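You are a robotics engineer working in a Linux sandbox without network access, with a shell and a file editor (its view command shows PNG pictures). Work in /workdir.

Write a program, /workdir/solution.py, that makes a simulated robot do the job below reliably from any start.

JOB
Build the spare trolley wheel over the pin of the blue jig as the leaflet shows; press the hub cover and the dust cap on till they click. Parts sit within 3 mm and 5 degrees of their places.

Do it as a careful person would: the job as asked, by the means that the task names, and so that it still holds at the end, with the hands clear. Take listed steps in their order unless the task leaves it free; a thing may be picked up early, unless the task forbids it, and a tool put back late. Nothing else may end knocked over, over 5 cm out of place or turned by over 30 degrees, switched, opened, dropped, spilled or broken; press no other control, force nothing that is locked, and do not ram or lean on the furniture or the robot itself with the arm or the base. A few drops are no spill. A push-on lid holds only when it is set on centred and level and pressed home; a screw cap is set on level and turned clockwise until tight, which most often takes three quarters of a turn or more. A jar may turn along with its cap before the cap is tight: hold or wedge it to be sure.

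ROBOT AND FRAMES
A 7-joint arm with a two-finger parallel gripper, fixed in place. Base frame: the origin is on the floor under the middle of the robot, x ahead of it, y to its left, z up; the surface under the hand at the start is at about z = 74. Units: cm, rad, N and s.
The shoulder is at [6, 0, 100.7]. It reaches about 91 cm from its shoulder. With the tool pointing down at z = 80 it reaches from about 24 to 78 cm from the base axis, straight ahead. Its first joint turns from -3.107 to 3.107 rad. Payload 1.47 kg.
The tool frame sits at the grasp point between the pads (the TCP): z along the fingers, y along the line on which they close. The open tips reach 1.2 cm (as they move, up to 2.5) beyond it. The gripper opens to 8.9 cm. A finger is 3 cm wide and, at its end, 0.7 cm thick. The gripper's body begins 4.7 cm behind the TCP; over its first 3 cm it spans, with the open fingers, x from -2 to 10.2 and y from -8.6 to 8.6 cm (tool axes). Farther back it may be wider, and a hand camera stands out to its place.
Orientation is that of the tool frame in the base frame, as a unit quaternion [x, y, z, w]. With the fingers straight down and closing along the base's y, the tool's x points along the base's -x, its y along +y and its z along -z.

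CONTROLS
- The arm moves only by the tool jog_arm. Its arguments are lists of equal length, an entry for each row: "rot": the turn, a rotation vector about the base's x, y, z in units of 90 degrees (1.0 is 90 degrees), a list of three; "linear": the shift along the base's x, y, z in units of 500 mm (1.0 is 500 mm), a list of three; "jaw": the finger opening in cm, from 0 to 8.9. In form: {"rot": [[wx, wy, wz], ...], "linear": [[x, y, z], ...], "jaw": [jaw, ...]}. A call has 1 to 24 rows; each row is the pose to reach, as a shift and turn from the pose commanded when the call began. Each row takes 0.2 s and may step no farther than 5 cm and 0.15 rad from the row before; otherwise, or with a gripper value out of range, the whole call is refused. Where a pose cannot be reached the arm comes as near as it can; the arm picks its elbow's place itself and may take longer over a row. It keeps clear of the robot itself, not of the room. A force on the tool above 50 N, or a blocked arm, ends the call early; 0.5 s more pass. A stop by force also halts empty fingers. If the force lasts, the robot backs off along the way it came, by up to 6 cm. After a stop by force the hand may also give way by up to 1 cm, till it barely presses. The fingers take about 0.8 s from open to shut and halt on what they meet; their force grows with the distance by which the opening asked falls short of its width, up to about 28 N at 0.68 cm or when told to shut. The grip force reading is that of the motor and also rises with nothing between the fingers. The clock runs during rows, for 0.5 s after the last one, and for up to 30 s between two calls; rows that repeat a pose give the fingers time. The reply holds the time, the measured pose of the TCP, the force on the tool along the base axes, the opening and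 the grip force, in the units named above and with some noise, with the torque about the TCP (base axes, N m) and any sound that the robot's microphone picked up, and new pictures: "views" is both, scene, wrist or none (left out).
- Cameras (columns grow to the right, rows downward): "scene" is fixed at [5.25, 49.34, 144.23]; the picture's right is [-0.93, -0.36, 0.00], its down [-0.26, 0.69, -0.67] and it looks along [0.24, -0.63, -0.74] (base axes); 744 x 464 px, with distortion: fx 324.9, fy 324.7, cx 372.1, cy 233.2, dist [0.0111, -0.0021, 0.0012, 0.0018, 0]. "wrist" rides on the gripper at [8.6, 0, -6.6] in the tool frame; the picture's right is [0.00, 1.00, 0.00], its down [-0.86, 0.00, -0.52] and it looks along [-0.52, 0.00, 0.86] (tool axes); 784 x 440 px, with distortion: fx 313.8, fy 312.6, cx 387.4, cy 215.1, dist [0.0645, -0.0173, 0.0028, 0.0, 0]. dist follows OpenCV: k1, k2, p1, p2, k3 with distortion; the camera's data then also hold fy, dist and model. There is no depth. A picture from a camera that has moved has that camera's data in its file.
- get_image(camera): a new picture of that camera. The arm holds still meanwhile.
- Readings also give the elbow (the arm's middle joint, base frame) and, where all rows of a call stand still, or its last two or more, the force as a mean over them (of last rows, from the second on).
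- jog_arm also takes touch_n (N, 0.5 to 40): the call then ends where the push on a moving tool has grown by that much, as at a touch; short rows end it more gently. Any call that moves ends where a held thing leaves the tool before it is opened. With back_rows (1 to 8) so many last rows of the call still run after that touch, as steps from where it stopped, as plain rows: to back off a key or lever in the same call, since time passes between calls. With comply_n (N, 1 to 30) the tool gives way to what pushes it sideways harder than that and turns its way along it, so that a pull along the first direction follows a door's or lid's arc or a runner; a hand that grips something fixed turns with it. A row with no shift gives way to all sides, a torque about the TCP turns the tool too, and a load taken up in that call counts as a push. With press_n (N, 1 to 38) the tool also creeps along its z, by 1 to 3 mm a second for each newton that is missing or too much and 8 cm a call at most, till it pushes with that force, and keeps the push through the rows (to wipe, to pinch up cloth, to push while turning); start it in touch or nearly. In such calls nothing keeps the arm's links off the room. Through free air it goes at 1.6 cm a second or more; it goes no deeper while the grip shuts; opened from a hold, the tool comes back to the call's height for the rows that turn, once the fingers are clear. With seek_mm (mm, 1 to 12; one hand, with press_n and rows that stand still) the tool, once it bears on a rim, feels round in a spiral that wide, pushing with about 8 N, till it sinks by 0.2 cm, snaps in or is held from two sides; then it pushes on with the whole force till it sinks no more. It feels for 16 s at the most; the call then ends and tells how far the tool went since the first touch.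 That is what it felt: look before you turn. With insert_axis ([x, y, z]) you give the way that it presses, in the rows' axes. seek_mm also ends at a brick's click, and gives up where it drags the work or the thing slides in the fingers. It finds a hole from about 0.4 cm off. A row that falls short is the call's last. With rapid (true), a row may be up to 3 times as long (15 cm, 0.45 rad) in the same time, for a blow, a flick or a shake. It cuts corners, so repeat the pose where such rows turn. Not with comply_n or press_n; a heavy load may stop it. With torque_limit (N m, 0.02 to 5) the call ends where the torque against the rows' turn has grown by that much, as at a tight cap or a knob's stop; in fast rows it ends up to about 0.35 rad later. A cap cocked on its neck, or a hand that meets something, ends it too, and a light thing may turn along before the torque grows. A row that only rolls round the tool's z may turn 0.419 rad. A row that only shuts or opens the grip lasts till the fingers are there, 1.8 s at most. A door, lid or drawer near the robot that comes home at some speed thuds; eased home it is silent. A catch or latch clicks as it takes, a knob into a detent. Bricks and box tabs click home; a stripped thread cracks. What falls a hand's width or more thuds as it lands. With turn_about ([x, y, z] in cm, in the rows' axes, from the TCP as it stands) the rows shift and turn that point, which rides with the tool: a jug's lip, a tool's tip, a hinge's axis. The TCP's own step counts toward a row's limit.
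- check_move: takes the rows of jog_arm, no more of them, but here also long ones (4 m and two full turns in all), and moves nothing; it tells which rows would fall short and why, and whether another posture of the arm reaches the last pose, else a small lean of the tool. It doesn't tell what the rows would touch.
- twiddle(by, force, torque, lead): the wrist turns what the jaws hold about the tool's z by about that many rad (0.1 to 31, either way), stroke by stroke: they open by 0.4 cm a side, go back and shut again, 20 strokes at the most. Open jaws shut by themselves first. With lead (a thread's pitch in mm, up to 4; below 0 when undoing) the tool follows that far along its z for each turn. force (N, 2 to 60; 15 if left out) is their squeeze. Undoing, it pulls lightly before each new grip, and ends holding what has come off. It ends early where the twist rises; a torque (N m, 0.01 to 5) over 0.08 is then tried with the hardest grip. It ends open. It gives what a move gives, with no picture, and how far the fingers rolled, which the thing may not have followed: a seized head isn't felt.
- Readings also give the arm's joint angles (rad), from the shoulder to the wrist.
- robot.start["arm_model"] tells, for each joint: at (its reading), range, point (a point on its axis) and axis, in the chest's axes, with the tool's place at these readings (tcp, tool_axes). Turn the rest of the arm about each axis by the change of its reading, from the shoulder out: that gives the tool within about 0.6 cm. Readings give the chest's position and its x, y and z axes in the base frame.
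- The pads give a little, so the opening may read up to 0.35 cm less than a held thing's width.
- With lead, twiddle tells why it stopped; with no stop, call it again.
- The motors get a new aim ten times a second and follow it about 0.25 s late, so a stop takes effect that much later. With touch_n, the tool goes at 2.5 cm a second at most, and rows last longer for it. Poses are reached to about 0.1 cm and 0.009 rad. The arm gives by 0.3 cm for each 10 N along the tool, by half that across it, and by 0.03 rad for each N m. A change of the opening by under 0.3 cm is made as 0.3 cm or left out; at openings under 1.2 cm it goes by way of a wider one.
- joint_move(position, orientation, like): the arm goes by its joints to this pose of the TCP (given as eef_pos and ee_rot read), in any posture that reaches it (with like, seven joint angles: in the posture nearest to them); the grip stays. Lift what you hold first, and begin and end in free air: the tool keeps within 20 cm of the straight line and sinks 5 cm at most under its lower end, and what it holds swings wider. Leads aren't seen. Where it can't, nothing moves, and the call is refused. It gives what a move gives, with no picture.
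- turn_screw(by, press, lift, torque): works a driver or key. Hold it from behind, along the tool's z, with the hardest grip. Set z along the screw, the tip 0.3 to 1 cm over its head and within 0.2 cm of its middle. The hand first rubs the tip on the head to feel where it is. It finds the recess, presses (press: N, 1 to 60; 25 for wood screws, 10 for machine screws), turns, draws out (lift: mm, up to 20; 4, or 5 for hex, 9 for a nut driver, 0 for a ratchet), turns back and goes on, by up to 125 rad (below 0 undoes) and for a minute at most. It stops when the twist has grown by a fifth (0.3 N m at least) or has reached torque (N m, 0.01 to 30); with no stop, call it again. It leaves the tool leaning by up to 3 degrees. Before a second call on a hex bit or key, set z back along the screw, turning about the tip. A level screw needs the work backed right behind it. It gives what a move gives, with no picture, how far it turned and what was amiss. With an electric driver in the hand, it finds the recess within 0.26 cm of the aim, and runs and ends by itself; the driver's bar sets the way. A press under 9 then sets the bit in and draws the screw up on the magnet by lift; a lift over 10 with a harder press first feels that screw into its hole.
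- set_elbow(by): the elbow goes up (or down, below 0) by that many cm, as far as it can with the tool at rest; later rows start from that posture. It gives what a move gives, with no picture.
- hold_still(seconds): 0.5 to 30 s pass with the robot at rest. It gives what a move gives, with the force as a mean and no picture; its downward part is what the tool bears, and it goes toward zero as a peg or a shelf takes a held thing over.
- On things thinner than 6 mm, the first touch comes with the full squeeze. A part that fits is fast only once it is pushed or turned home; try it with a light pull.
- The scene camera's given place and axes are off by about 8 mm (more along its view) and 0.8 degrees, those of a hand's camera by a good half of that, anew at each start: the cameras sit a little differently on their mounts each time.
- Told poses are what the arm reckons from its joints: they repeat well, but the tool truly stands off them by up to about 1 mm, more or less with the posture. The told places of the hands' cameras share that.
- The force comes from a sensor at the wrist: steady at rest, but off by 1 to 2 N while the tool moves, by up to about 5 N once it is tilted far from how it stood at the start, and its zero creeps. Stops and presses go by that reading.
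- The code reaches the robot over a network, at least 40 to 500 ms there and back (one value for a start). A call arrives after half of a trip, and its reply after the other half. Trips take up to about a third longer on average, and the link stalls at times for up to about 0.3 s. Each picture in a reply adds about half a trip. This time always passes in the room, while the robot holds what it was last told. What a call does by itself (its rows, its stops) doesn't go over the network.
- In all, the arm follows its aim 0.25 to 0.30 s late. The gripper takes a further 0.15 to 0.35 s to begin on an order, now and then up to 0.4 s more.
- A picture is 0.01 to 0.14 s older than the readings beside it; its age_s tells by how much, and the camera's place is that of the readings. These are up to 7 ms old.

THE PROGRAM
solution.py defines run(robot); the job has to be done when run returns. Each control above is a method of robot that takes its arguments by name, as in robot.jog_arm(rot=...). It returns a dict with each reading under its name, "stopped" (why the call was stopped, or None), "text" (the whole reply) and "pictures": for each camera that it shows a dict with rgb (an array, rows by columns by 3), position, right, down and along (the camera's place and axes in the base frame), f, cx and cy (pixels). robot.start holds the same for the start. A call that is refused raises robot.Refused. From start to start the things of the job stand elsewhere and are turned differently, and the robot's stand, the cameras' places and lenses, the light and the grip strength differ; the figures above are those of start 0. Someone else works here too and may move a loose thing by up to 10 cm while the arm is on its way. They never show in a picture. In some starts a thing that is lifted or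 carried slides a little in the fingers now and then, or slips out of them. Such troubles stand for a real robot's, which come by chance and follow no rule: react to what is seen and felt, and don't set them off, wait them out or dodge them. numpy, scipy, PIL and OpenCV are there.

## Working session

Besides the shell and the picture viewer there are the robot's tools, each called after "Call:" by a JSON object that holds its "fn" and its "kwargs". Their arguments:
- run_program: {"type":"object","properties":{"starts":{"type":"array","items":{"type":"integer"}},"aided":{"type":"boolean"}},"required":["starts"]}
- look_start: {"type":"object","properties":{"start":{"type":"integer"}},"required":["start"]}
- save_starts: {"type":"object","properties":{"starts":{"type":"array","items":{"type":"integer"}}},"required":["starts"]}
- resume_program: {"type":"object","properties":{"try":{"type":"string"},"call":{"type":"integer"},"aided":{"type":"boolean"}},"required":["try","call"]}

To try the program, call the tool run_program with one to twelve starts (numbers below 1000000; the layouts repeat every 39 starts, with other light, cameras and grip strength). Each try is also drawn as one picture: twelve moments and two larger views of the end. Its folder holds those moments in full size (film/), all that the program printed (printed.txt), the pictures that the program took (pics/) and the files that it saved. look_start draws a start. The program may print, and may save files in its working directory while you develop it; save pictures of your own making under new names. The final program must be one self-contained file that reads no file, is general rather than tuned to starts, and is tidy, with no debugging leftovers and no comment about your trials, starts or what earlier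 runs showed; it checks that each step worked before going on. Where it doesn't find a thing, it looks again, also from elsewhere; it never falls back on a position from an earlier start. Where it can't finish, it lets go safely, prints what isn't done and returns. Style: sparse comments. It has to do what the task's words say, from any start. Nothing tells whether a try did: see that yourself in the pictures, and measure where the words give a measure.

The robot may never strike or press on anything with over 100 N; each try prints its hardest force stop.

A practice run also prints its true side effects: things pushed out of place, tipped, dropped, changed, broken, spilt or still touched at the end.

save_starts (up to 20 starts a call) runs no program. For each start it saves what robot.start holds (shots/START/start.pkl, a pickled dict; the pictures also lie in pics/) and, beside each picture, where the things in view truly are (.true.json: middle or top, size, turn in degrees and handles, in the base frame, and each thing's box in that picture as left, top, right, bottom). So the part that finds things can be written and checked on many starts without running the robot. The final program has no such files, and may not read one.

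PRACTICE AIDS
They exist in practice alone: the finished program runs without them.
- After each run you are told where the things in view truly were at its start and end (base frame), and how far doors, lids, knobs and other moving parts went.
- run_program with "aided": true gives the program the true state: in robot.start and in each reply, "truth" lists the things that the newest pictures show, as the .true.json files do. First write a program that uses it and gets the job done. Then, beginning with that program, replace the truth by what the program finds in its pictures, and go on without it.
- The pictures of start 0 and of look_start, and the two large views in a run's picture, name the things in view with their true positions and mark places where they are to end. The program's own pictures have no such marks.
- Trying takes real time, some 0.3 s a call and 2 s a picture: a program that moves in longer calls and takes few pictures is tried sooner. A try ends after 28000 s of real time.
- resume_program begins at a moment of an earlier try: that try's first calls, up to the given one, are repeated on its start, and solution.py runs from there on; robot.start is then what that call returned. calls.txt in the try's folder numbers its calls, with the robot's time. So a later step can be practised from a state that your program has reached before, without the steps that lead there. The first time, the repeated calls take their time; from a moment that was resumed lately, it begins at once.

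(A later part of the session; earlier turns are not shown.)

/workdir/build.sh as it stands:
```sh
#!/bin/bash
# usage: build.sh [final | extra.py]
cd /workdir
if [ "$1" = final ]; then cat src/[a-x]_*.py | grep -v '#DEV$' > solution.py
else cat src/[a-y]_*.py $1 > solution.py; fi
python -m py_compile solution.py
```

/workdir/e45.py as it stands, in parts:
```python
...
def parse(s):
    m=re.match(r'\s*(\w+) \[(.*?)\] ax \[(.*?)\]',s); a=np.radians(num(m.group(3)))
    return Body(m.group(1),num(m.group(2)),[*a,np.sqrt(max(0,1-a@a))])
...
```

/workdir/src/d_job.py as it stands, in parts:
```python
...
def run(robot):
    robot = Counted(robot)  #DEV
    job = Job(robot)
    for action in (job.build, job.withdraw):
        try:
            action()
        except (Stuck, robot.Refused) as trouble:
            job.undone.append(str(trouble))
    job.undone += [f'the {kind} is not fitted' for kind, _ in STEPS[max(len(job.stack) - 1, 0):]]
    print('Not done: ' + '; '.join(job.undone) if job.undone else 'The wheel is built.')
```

```bash
cd /workdir && sed -i 's/except (Stuck, robot.Refused) as trouble:/except (Stuck, robot.Refused, ValueError, cv2.error) as trouble:/' src/d_job.py && cp -r src src_v11 && ./build.sh final && wc solution.py && grep -nE "DEV|log\(|truth|pickle|open\(|start[0-9 ]" solution.py; python -m pyflakes solution.py 2>&1 | head; awk 'length>135' solution.py | wc -l; python - <<'EOF'
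import ast,re
s=open('/workdir/solution.py').read(); t=ast.parse(s)
names=[n.name for n in ast.walk(t) if isinstance(n,(ast.FunctionDef,ast.ClassDef))]+[x.id for n in t.body if isinstance(n,ast.Assign) for x in n.targets]
print('unused:',[n for n in names if len(re.findall(r'\b'+n+r'\b',s))<2])
EOF
sed -n '/^class Job/,$p' solution.py | sed -n '50,75p;150,215p'
```

```text
 1174  7821 61975 solution.py
148:        self.grey = np.median(colours[(abs(colours[:, :2]) < 0.17).all(1) & (colours[:, 2] > np.log(55))], 0)
152:        red, green, blue = np.moveaxis(np.log(rgb + 5), -1, 0)
185:            for depth, thick, start in ((1.55, 0.7, 0), (1.55, 1.25, 1.9), (1.7, 2.9, 4.3), (1.7, 4.5, 5.6)):
294:    return best_of(refine([view], start, (0.3, 0.3, rise), lean, others, (2, 1.3, 1, 1)) for start in starts)
307:    return best_of(refine([view], start, (0.3, 0.3, 0.15), 0.05, others) for start in starts[:4])
319:    best = best_of(refine(views, start, (0.3, 0.3, 0.1), 0.1, others, (4, 3, 2, 1.3, 1, 1)) for start in starts)
335:        slid = fit(best_of(fit(start) for start in starts[:4]))
345:# Mean and spread of log(R/G), log(B/G) and log(G), taken against the table.
531:        start = locate(view, jig, 2.0, rise=0.5)
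1078:        part = best_of(refine([view], start, (0.05, 0.05, 0.3), 0.05, self.stack) for start in starts)
python3.13: No module named pyflakes
2
unused: []
                arm.go(jig.base + axes @ offset, axes)
                views.append(arm.look())
            correction, jig = calibrate(views, jig)
            if jig.match > 0.7:
                arm.correction, self.stack = correction, [jig]
                return
        raise Stuck('the blue jig was not found')

    def spots(self, top, kind):
        found = top.spots(kind)
        for other in ('upturned ' + kind, 'stray ' + kind):
            if self.tries and other in RINGS:
                found += [Body(kind, spot.base, match=spot.match) for spot in top.spots(other)]
        nearest = 3
        if self.tries and kind in TUBES:
            ledges = [body for body in self.stack + self.loose if body.kind in LEDGE and body.match > 0.3]
            for spot in found:
                spot.base += (spot.base[2] < PLATE) * top.ledge_shift(spot.base + UP * HEIGHT[kind], ledges)
            found, nearest = found + top.lying_spots(kind, ledges), 0.7
        return [spot for spot in found if spot.match > 0.2 and nearest < flat_distance(spot.middle, self.pin) < 45
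                and flat_distance(spot.middle, SHOULDER) < 90]

    def survey(self, kinds, looks):
        """Lists where loose parts of these kinds seem to lie."""
        self.tops = [TopView(self.overview(bearing_of(self.pin) + spin, distance)) for spin, distance in looks]
        found = [spot for top in self.tops for kind in kinds for spot in self.spots(top, kind)]
    def pick(self, part):
        """Grips the part and lifts it. Tells whether it is held so that it can go over the pin."""
        arm, (_, low, _, shift) = self.arm, GRIP[part.kind]
        axes, side = self.plan_grip(part)
        width, self.wedged = grip_width(part, axes), part.lying and not by_ends(part, axes)
        hover = UP * 5 if part.lying else part.axis * (HEIGHT[part.kind] - low + 1.5 + min(part.tilt, 0.3) * RADIUS[part.kind])
        arm.jaw = width + 1.6
        if not self.travel(grip_place(part, axes, side) + hover, axes, **self.guard):
            return False
        part = locate(arm.look(), part, 0.5, self.stack, lean=0.05 if part.tilt > 0.01 else 1e-4)
        place = grip_place(part, axes, side)
        if part.match < 0.22 or not arm.go(place + hover):
            return False
        arm.go(place, step=0.4, touch_n=6)
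        if np.linalg.norm(arm.place - place) > (0.25 if self.wedged else 0.8 if part.lying else 0.5):
            arm.go(place + hover, step=1.5)
            return False
        arm.grip(0)
        if abs(arm.width - width) > 0.4:
            return False
        self.held = held = part.moved(arm.told[1].T, -arm.told[1].T @ arm.told[0])
        self.wedged = False
        if by_ends(part, axes):
            return False
        # The pads centre the part and set it square to their closing line.
        axis = unit(held.axis * [1, 0, 1]) * (np.sign(held.axis[0]) if part.lying else 1)
        self.held = Body(part.kind, held.middle * [1, 0, 1] + [0, side * shift, 0] - axis * HEIGHT[part.kind] / 2, axis)
        arm.go(arm.place + UP * 2, step=0.7)
        if part.lying and self.holds():
            # The hand has to lie nearly flat to stand the tube up; pointing across keeps the forearm off the table.
            self.spin = -np.copysign(1.2, bearing_of(self.pin))
            self.travel(self.pin + UP * 20, attitude(bearing_of(self.pin)))
        return self.holds()

    def holds(self):
        return self.held is not None and abs(self.arm.width - grip_width(self.held, np.eye(3))) < 0.5

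    def carried(self):
        return self.held.moved(self.arm.told[1], self.arm.told[0])

    def lean(self):
        """The hand's lean at which the held part is upright."""
        return np.arctan2(self.held.axis[0], -self.held.axis[2])

    def let_go(self):
        self.held, self.spin = None, 0.0
        self.arm.grip(self.arm.width + 1.2)
        self.rise()
        if self.arm.twisted:
            self.overview(bearing_of(self.pin))

    def pose_for(self, point, spin=0.0):
        """The tool pose that stands the held part upright on point."""
        axes = attitude(bearing_of(self.pin) + self.spin + spin, self.lean())
        axes = turn(np.cross(axes @ self.held.axis, UP)) @ axes
        return point - axes @ self.held.base, axes

    def sight(self):
        """Holds the part upright beside the pin and measures how it sits in the fingers."""
        back = self.outward * (min(RADIUS[self.held.kind], 4) + 1)
        place, axes = self.pose_for(np.r_[self.pin[:2], PIN_TIP + 2] - back)
        if not (self.travel(place, axes, place[2]) and self.holds()):
            return False
        view = self.arm.look()
        guess = self.held.moved(view.tool_axes, view.tool)
        seen = locate_held(view, guess)
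```

Call:
{"fn": "run_program", "kwargs": {"starts": [400,401,402,403,404,405,406,407,408,409,410,411]}}

```text
start 400: the program ran to its end; ended at 590 s after 303 calls; force stops 0; side effects: none; picture: runs/049_start400/film.png
truly, at the start (base frame, cm): axle sleeve middle [65.8, 4.0, 77.7], turned -98.0 degrees; ball bearing middle [78.0, 12.9, 74.5], turned 3.0 degrees; spacer tube middle [59.8, 1.9, 75.3], turned -151.0 degrees; hub dish middle [71.2, 23.1, 75.5], turned -87.0 degrees; wheel tyre middle [50.0, 29.6, 75.2], turned -170.0 degrees; ball bearing middle [69.6, 12.2, 74.5], turned 110.0 degrees; hub cover middle [47.0, 11.7, 75.3], turned -129.0 degrees; dust cap middle [57.5, -5.2, 74.6], turned -46.0 degrees; retaining ring middle [53.0, 43.3, 74.6], turned 90.0 degrees; retaining ring middle [60.2, 43.0, 74.6], turned 90.0 degrees
truly, at the end (base frame, cm): axle sleeve middle [60.5, 11.0, 77.8], turned -85.0 degrees; wheel tyre middle [60.5, 11.0, 77.1], turned 164.0 degrees; hub cover middle [60.5, 11.0, 78.5], turned -133.0 degrees; dust cap middle [60.5, 11.0, 79.6], turned -25.0 degrees; peg block middle [65.8, 4.0, 75.3], turned -98.0 degrees; wheel leaflet middle [92.3, 17.3, 87.3], turned -90.0 degrees; retaining ring middle [60.2, 43.0, 74.6], turned 90.0 degrees; thumb nut middle [67.2, 43.2, 74.8], turned 90.0 degrees; retaining ring middle [53.0, 43.3, 74.6], turned 90.0 degrees; cable carton middle [49.5, -20.8, 74.8], turned -93.0 degrees; thumb nut middle [74.0, 42.8, 74.8], turned 90.0 degrees
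truly, parts that move: flat brown box left back ear turns from 90 (shut) to 0 (open) degrees: 0 at the start, 0 to 0 on the way, 0 at the end; flat brown box left lid wing turns from 90 (shut) to 0 (open) degrees: 0 at the start, 0 to 0 on the way, 0 at the end; flat brown box left side turns from 90 (shut) to 0 (open) degrees: 0 at the start, 0 to 0 on the way, 0 at the end; flat brown box left front ear turns from 90 (shut) to 0 (open) degrees: -0 at the start, -0 to -0 on the way, -0 at the end; flat brown box back wall turns from 90 (shut) to 0 (open) degrees: -0 at the start, -0 to -0 on the way, -0 at the end; flat brown box lid turns from 90 (shut) to 0 (open) degrees: -0 at the start, -0 to -0 on the way, -0 at the end
The wheel is built.

start 401: the program ran to its end; ended at 452 s after 281 calls; force stops 0; side effects: none; picture: runs/049_start401/film.png
truly, at the start (base frame, cm): axle sleeve middle [73.0, 3.5, 77.7], turned -95.0 degrees; ball bearing middle [71.1, 41.2, 74.5], turned -179.0 degrees; spacer tube middle [61.9, 20.2, 75.3], turned -154.0 degrees; hub dish middle [77.9, 23.8, 75.5], turned 27.0 degrees; wheel tyre middle [58.9, 30.2, 75.2], turned -5.0 degrees; ball bearing middle [56.3, 14.8, 74.5], turned 175.0 degrees; hub cover middle [53.0, 1.9, 75.3], turned -159.0 degrees; dust cap middle [64.4, 7.8, 74.6], turned -171.0 degrees; retaining ring middle [63.0, 48.3, 74.6], turned 90.0 degrees; retaining ring middle [62.5, 55.5, 74.6], turned 90.0 degrees
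truly, at the end (base frame, cm): axle sleeve middle [70.5, 16.0, 77.7], turned -78.0 degrees; ball bearing middle [70.4, 16.0, 79.3], turned -180.0 degrees; wheel tyre middle [70.4, 16.0, 77.1], turned -21.0 degrees; hub cover middle [70.4, 16.0, 78.5], turned -148.0 degrees; dust cap middle [70.4, 16.0, 79.6], turned 172.0 degrees; peg block middle [73.0, 3.5, 75.3], turned -95.0 degrees; wheel leaflet middle [100.3, 13.3, 87.3], turned -94.0 degrees; retaining ring middle [70.2, 48.0, 74.6], turned 90.0 degrees; thumb nut middle [77.2, 48.2, 74.8], turned 90.0 degrees; retaining ring middle [63.0, 48.3, 74.6], turned 90.0 degrees; cable carton middle [59.5, -15.8, 74.8], turned -93.0 degrees; thumb nut middle [84.0, 47.8, 74.8], turned 90.0 degrees
truly, parts that move: flat brown box left back ear turns from 90 (shut) to 0 (open) degrees: 0 at the start, 0 to 0 on the way, 0 at the end; flat brown box left lid wing turns from 90 (shut) to 0 (open) degrees: 0 at the start, 0 to 0 on the way, 0 at the end; flat brown box left side turns from 90 (shut) to 0 (open) degrees: 0 at the start, 0 to 0 on the way, 0 at the end; flat brown box left front ear turns from 90 (shut) to 0 (open) degrees: -0 at the start, -0 to -0 on the way, -0 at the end; flat brown box lid turns from 90 (shut) to 0 (open) degrees: -0 at the start, -0 to -0 on the way, -0 at the end
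The wheel is built.

start 402: the program ran to its end; ended at 481 s after 275 calls; force stops 0; side effects: none; picture: runs/049_start402/film.png
truly, at the start (base frame, cm): axle sleeve middle [63.3, -5.1, 77.7], turned -67.0 degrees; ball bearing middle [48.9, 35.4, 74.5], turned -114.0 degrees; spacer tube middle [52.3, 0.8, 75.3], turned 72.0 degrees; hub dish middle [64.7, 22.0, 75.5], turned 166.0 degrees; wheel tyre middle [41.4, 23.7, 75.2], turned 103.0 degrees; ball bearing middle [62.2, 2.2, 74.5], turned -41.0 degrees; hub cover middle [50.9, -10.3, 75.3], turned -90.0 degrees; dust cap middle [43.1, 10.1, 74.6], turned -7.0 degrees; cable carton middle [44.5, -20.8, 74.8], turned -93.0 degrees; ink carton middle [31.0, -20.6, 74.9], turned -86.0 degrees; flat brown box left side middle [37.8, -28.8, 74.1], turned to 0.0 degrees (shut 90.0, open 0.0); peg block middle [63.3, -5.1, 75.3], turned -67.0 degrees; flat brown box left back ear middle [47.0, -28.8, 74.1], turned to 0.0 degrees (shut 90.0, open 0.0); flat brown box left front ear middle [28.6, -28.8, 74.1], turned to -0.0 degrees (shut 90.0, open 0.0)
truly, at the end (base frame, cm): axle sleeve middle [55.5, 11.0, 77.7], turned -61.0 degrees; wheel tyre middle [55.4, 11.0, 77.1], turned 84.0 degrees; hub cover middle [55.4, 11.0, 78.5], turned -62.0 degrees; dust cap middle [55.4, 11.0, 79.6], turned -8.0 degrees; peg block middle [63.3, -5.1, 75.3], turned -67.0 degrees; wheel leaflet middle [85.5, 8.6, 87.3], turned -88.0 degrees; retaining ring middle [55.2, 43.0, 74.6], turned 90.0 degrees; thumb nut middle [62.2, 43.2, 74.8], turned 90.0 degrees; retaining ring middle [48.0, 43.3, 74.6], turned 90.0 degrees; cable carton middle [44.5, -20.8, 74.8], turned -93.0 degrees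; thumb nut middle [69.0, 42.8, 74.8], turned 90.0 degrees
truly, parts that move: flat brown box left side turns from 90 (shut) to 0 (open) degrees: 0 at the start, 0 to 0 on the way, 0 at the end; flat brown box left back ear turns from 90 (shut) to 0 (open) degrees: 0 at the start, 0 to 0 on the way, 0 at the end; flat brown box left front ear turns from 90 (shut) to 0 (open) degrees: -0 at the start, -0 to -0 on the way, -0 at the end; flat brown box left lid wing turns from 90 (shut) to 0 (open) degrees: 0 at the start, 0 to 0 on the way, 0 at the end; flat brown box lid flap turns from 90 (shut) to 0 (open) degrees: 0 at the start, 0 to 0 on the way, 0 at the end; flat brown box lid turns from 90 (shut) to 0 (open) degrees: -0 at the start, -0 to -0 on the way, -0 at the end; flat brown box back wall turns from 90 (shut) to 0 (open) degrees: -0 at the start, -0 to -0 on the way, -0 at the end
The wheel is built.

start 403: the program ran to its end; ended at 516 s after 328 calls; force stops 0; side effects: none; picture: runs/049_start403/film.png
truly, at the start (base frame, cm): axle sleeve middle [66.2, -9.5, 77.7], turned -59.0 degrees; ball bearing middle [38.6, 6.8, 74.5], turned 18.0 degrees; spacer tube middle [46.2, 4.4, 75.3], turned -35.0 degrees; hub dish middle [63.5, 26.6, 75.5], turned -120.0 degrees; wheel tyre middle [44.1, 25.1, 75.2], turned 116.0 degrees; ball bearing middle [70.2, 8.4, 74.5], turned 71.0 degrees; hub cover middle [51.6, -11.2, 75.3], turned -18.0 degrees; dust cap middle [63.2, 10.8, 74.6], turned -111.0 degrees; cable carton middle [44.5, -25.8, 74.8], turned -93.0 degrees; ink carton middle [31.0, -25.6, 74.9], turned -86.0 degrees; peg block middle [66.2, -9.5, 75.3], turned -59.0 degrees; flat brown box left back ear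 middle [47.0, -33.8, 74.1], turned to 0.0 degrees (shut 90.0, open 0.0); flat brown box left side middle [37.8, -33.8, 74.1], turned to 0.0 degrees (shut 90.0, open 0.0); flat brown box left lid wing middle [56.0, -34.9, 74.1], turned to 0.0 degrees (shut 90.0, open 0.0); flat brown box left front ear middle [28.6, -33.8, 74.1], turned to -0.0 degrees (shut 90.0, open 0.0)
truly, at the end (base frame, cm): axle sleeve middle [55.5, 6.0, 77.7], turned -45.0 degrees; ball bearing middle [55.4, 6.0, 79.3], turned 30.0 degrees; wheel tyre middle [55.4, 6.0, 77.1], turned 89.0 degrees; hub cover middle [55.4, 6.0, 78.5], turned 2.0 degrees; dust cap middle [55.4, 6.0, 79.6], turned -117.0 degrees; peg block middle [66.2, -9.5, 75.3], turned -59.0 degrees; wheel leaflet middle [85.4, 2.1, 87.3], turned -92.0 degrees; retaining ring middle [55.2, 38.0, 74.6], turned 90.0 degrees; thumb nut middle [62.2, 38.2, 74.8], turned 90.0 degrees; retaining ring middle [48.0, 38.3, 74.6], turned 90.0 degrees; cable carton middle [44.5, -25.8, 74.8], turned -93.0 degrees; thumb nut middle [69.0, 37.8, 74.8], turned 90.0 degrees
truly, parts that move: flat brown box left back ear turns from 90 (shut) to 0 (open) degrees: 0 at the start, 0 to 0 on the way, 0 at the end; flat brown box left side turns from 90 (shut) to 0 (open) degrees: 0 at the start, 0 to 0 on the way, 0 at the end; flat brown box left lid wing turns from 90 (shut) to 0 (open) degrees: 0 at the start, 0 to 0 on the way, 0 at the end; flat brown box left front ear turns from 90 (shut) to 0 (open) degrees: -0 at the start, -0 to -0 on the way, -0 at the end; flat brown box lid flap turns from 90 (shut) to 0 (open) degrees: 0 at the start, 0 to 0 on the way, 0 at the end; flat brown box lid turns from 90 (shut) to 0 (open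) degrees: -0 at the start, -0 to -0 on the way, -0 at the end
The wheel is built.

start 404: the program ran to its end; ended at 405 s after 256 calls; force stops 0; side effects: none; picture: runs/049_start404/film.png
truly, at the start (base frame, cm): axle sleeve middle [59.0, 8.9, 77.7], turned -86.0 degrees; ball bearing middle [42.6, 15.7, 74.5], turned 174.0 degrees; spacer tube middle [63.4, 14.8, 75.3], turned 78.0 degrees; hub dish middle [67.2, 35.7, 75.5], turned 95.0 degrees; wheel tyre middle [51.6, 38.3, 75.2], turned -91.0 degrees; ball bearing middle [64.1, 26.6, 74.5], turned 87.0 degrees; hub cover middle [46.5, 2.9, 75.3], turned 18.0 degrees; dust cap middle [68.6, -1.9, 74.6], turned -86.0 degrees; retaining ring middle [48.0, 53.3, 74.6], turned 90.0 degrees; retaining ring middle [55.2, 53.0, 74.6], turned 90.0 degrees; retaining ring middle [47.5, 60.5, 74.6], turned 90.0 degrees; thumb nut middle [62.2, 53.2, 74.8], turned 90.0 degrees; retaining ring middle [54.8, 60.3, 74.6], turned 90.0 degrees
truly, at the end (base frame, cm): axle sleeve middle [55.5, 21.0, 77.7], turned -71.0 degrees; ball bearing middle [55.4, 21.0, 79.4], turned -179.0 degrees; wheel tyre middle [55.4, 21.0, 77.1], turned -108.0 degrees; hub cover middle [55.4, 21.0, 78.5], turned 38.0 degrees; dust cap middle [55.4, 21.0, 79.6], turned -60.0 degrees; peg block middle [59.0, 8.9, 75.3], turned -86.0 degrees; wheel leaflet middle [86.1, 22.7, 87.3], turned -90.0 degrees; retaining ring middle [55.2, 53.0, 74.6], turned 90.0 degrees; thumb nut middle [62.2, 53.2, 74.8], turned 90.0 degrees; retaining ring middle [48.0, 53.3, 74.6], turned 90.0 degrees; cable carton middle [44.5, -10.8, 74.8], turned -93.0 degrees; thumb nut middle [69.0, 52.8, 74.8], turned 90.0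 degrees
truly, parts that move: flat brown box left back ear turns from 90 (shut) to 0 (open) degrees: 0 at the start, 0 to 0 on the way, 0 at the end; flat brown box left lid wing turns from 90 (shut) to 0 (open) degrees: 0 at the start, 0 to 0 on the way, 0 at the end; flat brown box left side turns from 90 (shut) to 0 (open) degrees: 0 at the start, 0 to 0 on the way, 0 at the end; flat brown box left front ear turns from 90 (shut) to 0 (open) degrees: -0 at the start, -0 to -0 on the way, -0 at the end; flat brown box lid turns from 90 (shut) to 0 (open) degrees: -0 at the start, -0 to -0 on the way, -0 at the end; flat brown box back wall turns from 90 (shut) to 0 (open) degrees: -0 at the start, -0 to -0 on the way, -0 at the end; flat brown box lid flap turns from 90 (shut) to 0 (open) degrees: 0 at the start, 0 to 0 on the way, 0 at the end
The wheel is built.

start 405: the program ran to its end; ended at 458 s after 276 calls; force stops 0; side effects: none; picture: runs/049_start405/film.png
truly, at the start (base frame, cm): axle sleeve middle [66.7, 8.6, 77.7], turned -85.0 degrees; ball bearing middle [60.3, 16.0, 74.5], turned 144.0 degrees; spacer tube middle [70.1, 23.3, 75.3], turned 158.0 degrees; hub dish middle [57.2, 46.4, 75.5], turned 40.0 degrees; wheel tyre middle [39.0, 27.0, 75.2], turned -29.0 degrees; ball bearing middle [68.7, -3.0, 74.5], turned 165.0 degrees; hub cover middle [46.6, 9.5, 75.3], turned -163.0 degrees; dust cap middle [57.6, 0.5, 74.6], turned -96.0 degrees; peg block middle [66.7, 8.6, 75.3], turned -85.0 degrees; cable carton middle [44.5, -5.8, 74.8], turned -93.0 degrees; ink carton middle [31.0, -5.6, 74.9], turned -86.0 degrees; wheel leaflet middle [86.3, 28.0, 87.3], turned -88.0 degrees
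truly, at the end (base frame, cm): axle sleeve middle [55.4, 26.0, 77.7], turned -62.0 degrees; wheel tyre middle [55.4, 26.0, 77.1], turned -42.0 degrees; hub cover middle [55.4, 26.0, 78.5], turned -151.0 degrees; dust cap middle [55.4, 26.0, 79.6], turned -70.0 degrees; peg block middle [66.7, 8.6, 75.3], turned -85.0 degrees; wheel leaflet middle [86.3, 28.0, 87.3], turned -88.0 degrees; retaining ring middle [55.2, 58.0, 74.6], turned 90.0 degrees; thumb nut middle [62.2, 58.2, 74.8], turned 90.0 degrees; retaining ring middle [48.0, 58.3, 74.6], turned 90.0 degrees; cable carton middle [44.5, -5.8, 74.8], turned -93.0 degrees; thumb nut middle [69.0, 57.8, 74.8], turned 90.0 degrees
truly, parts that move: flat brown box left lid wing turns from 90 (shut) to 0 (open) degrees: 0 at the start, 0 to 0 on the way, 0 at the end; flat brown box left back ear turns from 90 (shut) to 0 (open) degrees: 0 at the start, 0 to 0 on the way, 0 at the end; flat brown box left side turns from 90 (shut) to 0 (open) degrees: 0 at the start, 0 to 0 on the way, 0 at the end; flat brown box lid flap turns from 90 (shut) to 0 (open) degrees: 0 at the start, 0 to 0 on the way, 0 at the end; flat brown box lid turns from 90 (shut) to 0 (open) degrees: -0 at the start, -0 to -0 on the way, -0 at the end; flat brown box left front ear turns from 90 (shut) to 0 (open) degrees: -0 at the start, -0 to -0 on the way, -0 at the end; flat brown box back wall turns from 90 (shut) to 0 (open) degrees: -0 at the start, -0 to -0 on the way, -0 at the end
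The wheel is built.

start 406: the program ran to its end; ended at 407 s after 256 calls; force stops 0; side effects: none; picture: runs/049_start406/film.png
truly, at the start (base frame, cm): axle sleeve middle [68.6, 10.9, 77.7], turned -104.0 degrees; ball bearing middle [59.2, 2.0, 74.5], turned -139.0 degrees; spacer tube middle [52.6, 13.6, 75.3], turned 18.0 degrees; hub dish middle [67.9, 35.9, 75.5], turned -179.0 degrees; wheel tyre middle [53.8, 38.5, 75.2], turned -78.0 degrees; ball bearing middle [68.7, 23.5, 74.5], turned -58.0 degrees; hub cover middle [40.2, 15.6, 75.3], turned -117.0 degrees; dust cap middle [77.1, -0.2, 74.6], turned 108.0 degrees; retaining ring middle [48.0, 58.3, 74.6], turned 90.0 degrees; retaining ring middle [47.5, 65.5, 74.6], turned 90.0 degrees; retaining ring middle [55.2, 58.0, 74.6], turned 90.0 degrees
truly, at the end (base frame, cm): axle sleeve middle [55.4, 26.0, 77.7], turned -85.0 degrees; wheel tyre middle [55.4, 26.0, 77.1], turned -89.0 degrees; hub cover middle [55.4, 26.0, 78.5], turned -113.0 degrees; dust cap middle [55.4, 26.0, 79.6], turned 44.0 degrees; peg block middle [68.6, 10.9, 75.3], turned -104.0 degrees; wheel leaflet middle [86.4, 26.0, 87.3], turned -90.0 degrees; retaining ring middle [55.2, 58.0, 74.6], turned 90.0 degrees; thumb nut middle [62.2, 58.2, 74.8], turned 90.0 degrees; retaining ring middle [48.0, 58.3, 74.6], turned 90.0 degrees; cable carton middle [44.5, -5.8, 74.8], turned -93.0 degrees; thumb nut middle [69.0, 57.8, 74.8], turned 90.0 degrees
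truly, parts that move: flat brown box left lid wing turns from 90 (shut) to 0 (open) degrees: 0 at the start, 0 to 0 on the way, 0 at the end; flat brown box left back ear turns from 90 (shut) to 0 (open) degrees: 0 at the start, 0 to 0 on the way, 0 at the end; flat brown box left side turns from 90 (shut) to 0 (open) degrees: 0 at the start, 0 to 0 on the way, 0 at the end; flat brown box lid flap turns from 90 (shut) to 0 (open) degrees: 0 at the start, 0 to 0 on the way, 0 at the end; flat brown box lid turns from 90 (shut) to 0 (open) degrees: -0 at the start, -0 to -0 on the way, -0 at the end; flat brown box left front ear turns from 90 (shut) to 0 (open) degrees: -0 at the start, -0 to -0 on the way, -0 at the end; flat brown box back wall turns from 90 (shut) to 0 (open) degrees: -0 at the start, -0 to -0 on the way, -0 at the end
The wheel is built.

start 407: the program ran to its end; ended at 497 s after 270 calls; force stops 0; side effects: none; picture: runs/049_start407/film.png
truly, at the start (base frame, cm): axle sleeve middle [76.7, -1.7, 77.7], turned -109.0 degrees; ball bearing middle [53.4, 9.3, 74.5], turned 140.0 degrees; spacer tube middle [78.1, -11.0, 75.3], turned -63.0 degrees; hub dish middle [70.5, 23.0, 75.5], turned 57.0 degrees; wheel tyre middle [49.4, 25.5, 75.2], turned 48.0 degrees; ball bearing middle [67.0, -9.9, 74.5], turned -77.0 degrees; hub cover middle [49.6, -6.8, 75.3], turned -162.0 degrees; dust cap middle [67.9, 6.8, 74.6], turned 136.0 degrees; ink carton middle [36.0, -25.6, 74.9], turned -86.0 degrees; flat brown box left front ear middle [33.6, -33.8, 74.1], turned to -0.0 degrees (shut 90.0, open 0.0); flat brown box left side middle [42.8, -33.8, 74.1], turned to 0.0 degrees (shut 90.0, open 0.0); cable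 carton middle [49.5, -25.8, 74.8], turned -93.0 degrees; flat brown box left back ear middle [52.0, -33.8, 74.1], turned to 0.0 degrees (shut 90.0, open 0.0); flat brown box front wall middle [33.7, -46.0, 74.1], turned to -0.0 degrees (shut 90.0, open 0.0); flat brown box middle [42.8, -46.0, 74.1], turned -90.0 degrees; flat brown box wall top middle [30.8, -46.0, 74.1], turned to -0.0 degrees (shut 90.0, open 0.0)
truly, at the end (base frame, cm): axle sleeve middle [60.5, 6.0, 77.7], turned -100.0 degrees; wheel tyre middle [60.3, 6.0, 77.1], turned 23.0 degrees; ball bearing middle [60.4, 6.0, 79.3], turned -57.0 degrees; hub cover middle [60.4, 6.0, 78.5], turned -146.0 degrees; dust cap middle [60.4, 6.0, 79.6], turned 129.0 degrees; peg block middle [76.7, -1.7, 75.3], turned -109.0 degrees; wheel leaflet middle [91.4, 6.0, 87.3], turned -90.0 degrees; retaining ring middle [60.2, 38.0, 74.6], turned 90.0 degrees; thumb nut middle [67.2, 38.2, 74.8], turned 90.0 degrees; retaining ring middle [53.0, 38.3, 74.6], turned 90.0 degrees; cable carton middle [49.5, -25.8, 74.8], turned -93.0 degrees; thumb nut middle [74.0, 37.8, 74.8], turned 90.0 degrees
truly, parts that move: flat brown box left front ear turns from 90 (shut) to 0 (open) degrees: -0 at the start, -0 to -0 on the way, -0 at the end; flat brown box left side turns from 90 (shut) to 0 (open) degrees: 0 at the start, 0 to 0 on the way, 0 at the end; flat brown box left back ear turns from 90 (shut) to 0 (open) degrees: 0 at the start, 0 to 0 on the way, 0 at the end; flat brown box front wall turns from 90 (shut) to 0 (open) degrees: -0 at the start, -0 to -0 on the way, -0 at the end; flat brown box wall top turns from 90 (shut) to 0 (open) degrees: -0 at the start, -0 to -0 on the way, -0 at the end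; flat brown box left lid wing turns from 90 (shut) to 0 (open) degrees: 0 at the start, 0 to 0 on the way, 0 at the end; flat brown box lid flap turns from 90 (shut) to 0 (open) degrees: 0 at the start, 0 to 0 on the way, 0 at the end; flat brown box lid turns from 90 (shut) to 0 (open) degrees: -0 at the start, -0 to -0 on the way, -0 at the end
The wheel is built.

start 408: the program ran to its end; ended at 567 s after 290 calls; force stops 0; side effects: none; picture: runs/049_start408/film.png
truly, at the start (base frame, cm): axle sleeve middle [68.9, 10.1, 77.7], turned -58.0 degrees; ball bearing middle [56.9, -0.9, 74.5], turned 13.0 degrees; spacer tube middle [55.3, 30.7, 75.3], turned 51.0 degrees; hub dish middle [57.4, 42.0, 75.5], turned 57.0 degrees; wheel tyre middle [39.6, 35.8, 75.2], turned 141.0 degrees; ball bearing middle [35.2, 19.4, 74.5], turned -76.0 degrees; hub cover middle [52.9, 11.0, 75.3], turned -148.0 degrees; dust cap middle [67.3, 21.8, 74.6], turned 153.0 degrees; retaining ring middle [48.0, 53.3, 74.6], turned 90.0 degrees
truly, at the end (base frame, cm): axle sleeve middle [55.5, 21.0, 77.7], turned -47.0 degrees; wheel tyre middle [55.4, 21.0, 77.1], turned 117.0 degrees; hub cover middle [55.4, 21.0, 78.5], turned -136.0 degrees; dust cap middle [55.4, 21.0, 79.6], turned 157.0 degrees; peg block middle [68.9, 10.1, 75.3], turned -58.0 degrees; wheel leaflet middle [87.0, 20.4, 87.3], turned -89.0 degrees; retaining ring middle [55.2, 53.0, 74.6], turned 90.0 degrees; thumb nut middle [62.2, 53.2, 74.8], turned 90.0 degrees; retaining ring middle [48.0, 53.3, 74.6], turned 90.0 degrees; cable carton middle [44.5, -10.8, 74.8], turned -93.0 degrees; thumb nut middle [69.0, 52.8, 74.8], turned 90.0 degrees
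truly, parts that move: flat brown box left back ear turns from 90 (shut) to 0 (open) degrees: 0 at the start, 0 to 0 on the way, 0 at the end; flat brown box left lid wing turns from 90 (shut) to 0 (open) degrees: 0 at the start, 0 to 0 on the way, 0 at the end; flat brown box left side turns from 90 (shut) to 0 (open) degrees: 0 at the start, 0 to 0 on the way, 0 at the end; flat brown box lid flap turns from 90 (shut) to 0 (open) degrees: 0 at the start, 0 to 0 on the way, 0 at the end; flat brown box left front ear turns from 90 (shut) to 0 (open) degrees: -0 at the start, -0 to -0 on the way, -0 at the end; flat brown box lid turns from 90 (shut) to 0 (open) degrees: -0 at the start, -0 to -0 on the way, -0 at the end
The wheel is built.

start 409: the program ran to its end; ended at 535 s after 305 calls; force stops 0; side effects: none; picture: runs/049_start409/film.png
truly, at the start (base frame, cm): axle sleeve middle [76.5, 8.2, 77.7], turned -96.0 degrees; ball bearing middle [77.9, 44.6, 74.5], turned 11.0 degrees; spacer tube middle [70.5, 20.5, 75.3], turned 19.0 degrees; hub dish middle [72.0, 34.1, 75.5], turned 81.0 degrees; wheel tyre middle [47.6, 42.2, 75.2], turned -12.0 degrees; ball bearing middle [59.3, 19.0, 74.5], turned -125.0 degrees; hub cover middle [53.0, 4.0, 75.3], turned 134.0 degrees; dust cap middle [66.0, 2.9, 74.6], turned 165.0 degrees; flat brown box left side middle [47.8, -18.8, 74.1], turned to 0.0 degrees (shut 90.0, open 0.0); ink carton middle [41.0, -10.6, 74.9], turned -86.0 degrees; cable carton middle [54.5, -10.8, 74.8], turned -93.0 degrees; flat brown box left front ear middle [38.6, -18.8, 74.1], turned to -0.0 degrees (shut 90.0, open 0.0); flat brown box left back ear middle [57.0, -18.8, 74.1], turned to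 0.0 degrees (shut 90.0, open 0.0); flat brown box middle [47.8, -31.0, 74.1], turned -90.0 degrees; flat brown box front wall middle [38.7, -31.0, 74.1], turned to -0.0 degrees (shut 90.0, open 0.0); flat brown box back wall middle [57.0, -31.0, 74.1], turned to -0.0 degrees (shut 90.0, open 0.0)
truly, at the end (base frame, cm): axle sleeve middle [65.4, 21.0, 77.8], turned -84.0 degrees; ball bearing middle [65.4, 21.0, 79.4], turned 23.0 degrees; wheel tyre middle [65.4, 20.9, 77.1], turned -39.0 degrees; hub cover middle [65.4, 21.0, 78.5], turned 149.0 degrees; dust cap middle [65.4, 21.0, 79.6], turned -179.0 degrees; peg block middle [76.5, 8.2, 75.3], turned -96.0 degrees; wheel leaflet middle [95.7, 20.3, 87.3], turned -93.0 degrees; retaining ring middle [65.2, 53.0, 74.6], turned 90.0 degrees; thumb nut middle [72.2, 53.2, 74.8], turned 90.0 degrees; retaining ring middle [58.0, 53.3, 74.6], turned 90.0 degrees; cable carton middle [54.5, -10.8, 74.8], turned -93.0 degrees
truly, parts that move: flat brown box left side turns from 90 (shut) to 0 (open) degrees: 0 at the start, 0 to 0 on the way, 0 at the end; flat brown box left front ear turns from 90 (shut) to 0 (open) degrees: -0 at the start, -0 to -0 on the way, -0 at the end; flat brown box left back ear turns from 90 (shut) to 0 (open) degrees: 0 at the start, 0 to 0 on the way, 0 at the end; flat brown box front wall turns from 90 (shut) to 0 (open) degrees: -0 at the start, -0 to -0 on the way, -0 at the end; flat brown box back wall turns from 90 (shut) to 0 (open) degrees: -0 at the start, -0 to -0 on the way, -0 at the end; flat brown box left lid wing turns from 90 (shut) to 0 (open) degrees: 0 at the start, 0 to 0 on the way, 0 at the end; flat brown box lid flap turns from 90 (shut) to 0 (open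) degrees: 0 at the start, 0 to 0 on the way, 0 at the end; flat brown box lid turns from 90 (shut) to 0 (open) degrees: -0 at the start, -0 to -0 on the way, -0 at the end
The wheel is built.

start 410: the program ran to its end; ended at 455 s after 296 calls; force stops 0; side effects: none; picture: runs/049_start410/film.png
truly, at the start (base frame, cm): axle sleeve middle [62.6, -51.7, 77.7], turned -171.0 degrees; ball bearing middle [38.2, -48.5, 74.5], turned 122.0 degrees; spacer tube middle [57.6, -41.7, 75.3], turned -142.0 degrees; hub dish middle [71.8, -19.9, 75.5], turned -84.0 degrees; wheel tyre middle [50.9, -27.3, 75.2], turned -17.0 degrees; ball bearing middle [52.2, -45.6, 74.5], turned 162.0 degrees; hub cover middle [34.1, -35.5, 75.3], turned 42.0 degrees; dust cap middle [45.2, -61.7, 74.6], turned -114.0 degrees; cable carton middle [27.4, -49.7, 74.8], turned -138.0 degrees; peg block middle [62.6, -51.7, 75.3], turned -171.0 degrees
truly, at the end (base frame, cm): axle sleeve middle [57.7, -35.0, 77.8], turned -158.0 degrees; wheel tyre middle [57.7, -34.9, 77.1], turned -25.0 degrees; hub cover middle [57.7, -34.9, 78.5], turned 60.0 degrees; dust cap middle [57.7, -34.9, 79.6], turned -90.0 degrees; peg block middle [62.6, -51.7, 75.3], turned -171.0 degrees; wheel leaflet middle [75.2, -60.6, 87.3], turned -136.0 degrees; retaining ring middle [80.0, -12.2, 74.6], turned 45.0 degrees; thumb nut middle [85.1, -17.0, 74.8], turned 45.0 degrees; retaining ring middle [75.2, -6.9, 74.6], turned 45.0 degrees; cable carton middle [27.4, -49.7, 74.8], turned -138.0 degrees; thumb nut middle [89.7, -22.1, 74.8], turned 45.0 degrees
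truly, parts that move: flat brown box left back ear turns from 90 (shut) to 0 (open) degrees: 0 at the start, 0 to 0 on the way, 0 at the end; flat brown box left lid wing turns from 90 (shut) to 0 (open) degrees: 0 at the start, 0 to 0 on the way, 0 at the end; flat brown box lid flap turns from 90 (shut) to 0 (open) degrees: 0 at the start, 0 to 0 on the way, 0 at the end; flat brown box left side turns from 90 (shut) to 0 (open) degrees: 0 at the start, 0 to 0 on the way, 0 at the end; flat brown box lid turns from 90 (shut) to 0 (open) degrees: -0 at the start, -0 to -0 on the way, -0 at the end; flat brown box left front ear turns from 90 (shut) to 0 (open) degrees: -0 at the start, -0 to -0 on the way, -0 at the end; flat brown box front wall turns from 90 (shut) to 0 (open) degrees: -0 at the start, -0 to -0 on the way, -0 at the end; flat brown box back wall turns from 90 (shut) to 0 (open) degrees: -0 at the start, -0 to -0 on the way, -0 at the end
The wheel is built.

start 411: the program ran to its end; ended at 429 s after 285 calls; force stops 0; side effects: none; picture: runs/049_start411/film.png
truly, at the start (base frame, cm): axle sleeve middle [70.6, 21.6, 77.7], turned -97.0 degrees; ball bearing middle [62.7, 12.4, 74.5], turned 142.0 degrees; spacer tube middle [56.0, 1.8, 75.3], turned -87.0 degrees; hub dish middle [63.7, 34.8, 75.5], turned 107.0 degrees; wheel tyre middle [45.8, 39.1, 75.2], turned -115.0 degrees; ball bearing middle [63.6, 5.5, 74.5], turned -85.0 degrees; hub cover middle [43.8, 11.3, 75.3], turned 157.0 degrees; dust cap middle [47.3, 25.6, 74.6], turned 90.0 degrees; peg block middle [70.6, 21.6, 75.3], turned -97.0 degrees; retaining ring middle [48.0, 53.3, 74.6], turned 90.0 degrees; cable carton middle [44.5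, -10.8, 74.8], turned -93.0 degrees
truly, at the end (base frame, cm): axle sleeve middle [55.5, 21.0, 77.8], turned -90.0 degrees; wheel tyre middle [55.4, 20.9, 77.1], turned -135.0 degrees; hub cover middle [55.4, 20.9, 78.5], turned 163.0 degrees; dust cap middle [55.4, 20.9, 79.6], turned 91.0 degrees; peg block middle [70.6, 21.6, 75.3], turned -97.0 degrees; wheel leaflet middle [86.5, 24.3, 87.3], turned -91.0 degrees; retaining ring middle [55.2, 53.0, 74.6], turned 90.0 degrees; thumb nut middle [62.2, 53.2, 74.8], turned 90.0 degrees; retaining ring middle [48.0, 53.3, 74.6], turned 90.0 degrees; cable carton middle [44.5, -10.8, 74.8], turned -93.0 degrees; thumb nut middle [69.0, 52.8, 74.8], turned 90.0 degrees
truly, parts that move: flat brown box left back ear turns from 90 (shut) to 0 (open) degrees: 0 at the start, 0 to 0 on the way, 0 at the end; flat brown box left lid wing turns from 90 (shut) to 0 (open) degrees: 0 at the start, 0 to 0 on the way, 0 at the end; flat brown box left side turns from 90 (shut) to 0 (open) degrees: 0 at the start, 0 to 0 on the way, 0 at the end; flat brown box left front ear turns from 90 (shut) to 0 (open) degrees: -0 at the start, -0 to -0 on the way, -0 at the end; flat brown box lid turns from 90 (shut) to 0 (open) degrees: -0 at the start, -0 to -0 on the way, -0 at the end; flat brown box lid flap turns from 90 (shut) to 0 (open) degrees: 0 at the start, 0 to 0 on the way, 0 at the end
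The wheel is built.
```

```bash
cd /workdir && ls runs | grep 049 && ls runs/049_start400 && for s in 400 401 402 403 404 405 406 407 408 409 410 411; do echo "== $s"; cat runs/049_start$s/printed.txt | tail -5; wc -l runs/049_start$s/calls.txt; done; head -20 runs/049_start400/calls.txt
```

```text
049_start400
049_start401
049_start402
049_start403
049_start404
049_start405
049_start406
049_start407
049_start408
049_start409
049_start410
049_start411
calls.txt
film
film.png
pics
printed.txt
solution.py
== 400
The wheel is built.
303 runs/049_start400/calls.txt
== 401
The wheel is built.
281 runs/049_start401/calls.txt
== 402
The wheel is built.
275 runs/049_start402/calls.txt
== 403
The wheel is built.
328 runs/049_start403/calls.txt
== 404
The wheel is built.
256 runs/049_start404/calls.txt
== 405
The wheel is built.
276 runs/049_start405/calls.txt
== 406
The wheel is built.
256 runs/049_start406/calls.txt
== 407
The wheel is built.
270 runs/049_start407/calls.txt
== 408
The wheel is built.
290 runs/049_start408/calls.txt
== 409
The wheel is built.
305 runs/049_start409/calls.txt
== 410
The wheel is built.
296 runs/049_start410/calls.txt
== 411
The wheel is built.
285 runs/049_start411/calls.txt
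1 3.8 s joint_move
2 4.1 s get_image
3 5.8 s jog_arm
4 6.1 s get_image
5 8.3 s jog_arm
6 8.6 s get_image
7 10.6 s jog_arm
8 10.9 s get_image
9 14.2 s jog_arm
10 14.5 s get_image
11 17.7 s jog_arm
12 18.0 s get_image
13 20.5 s jog_arm
14 20.8 s get_image
15 24.0 s jog_arm
16 24.3 s get_image
17 27.6 s jog_arm
18 27.9 s get_image
19 30.0 s jog_arm
20 32.5 s jog_arm
```

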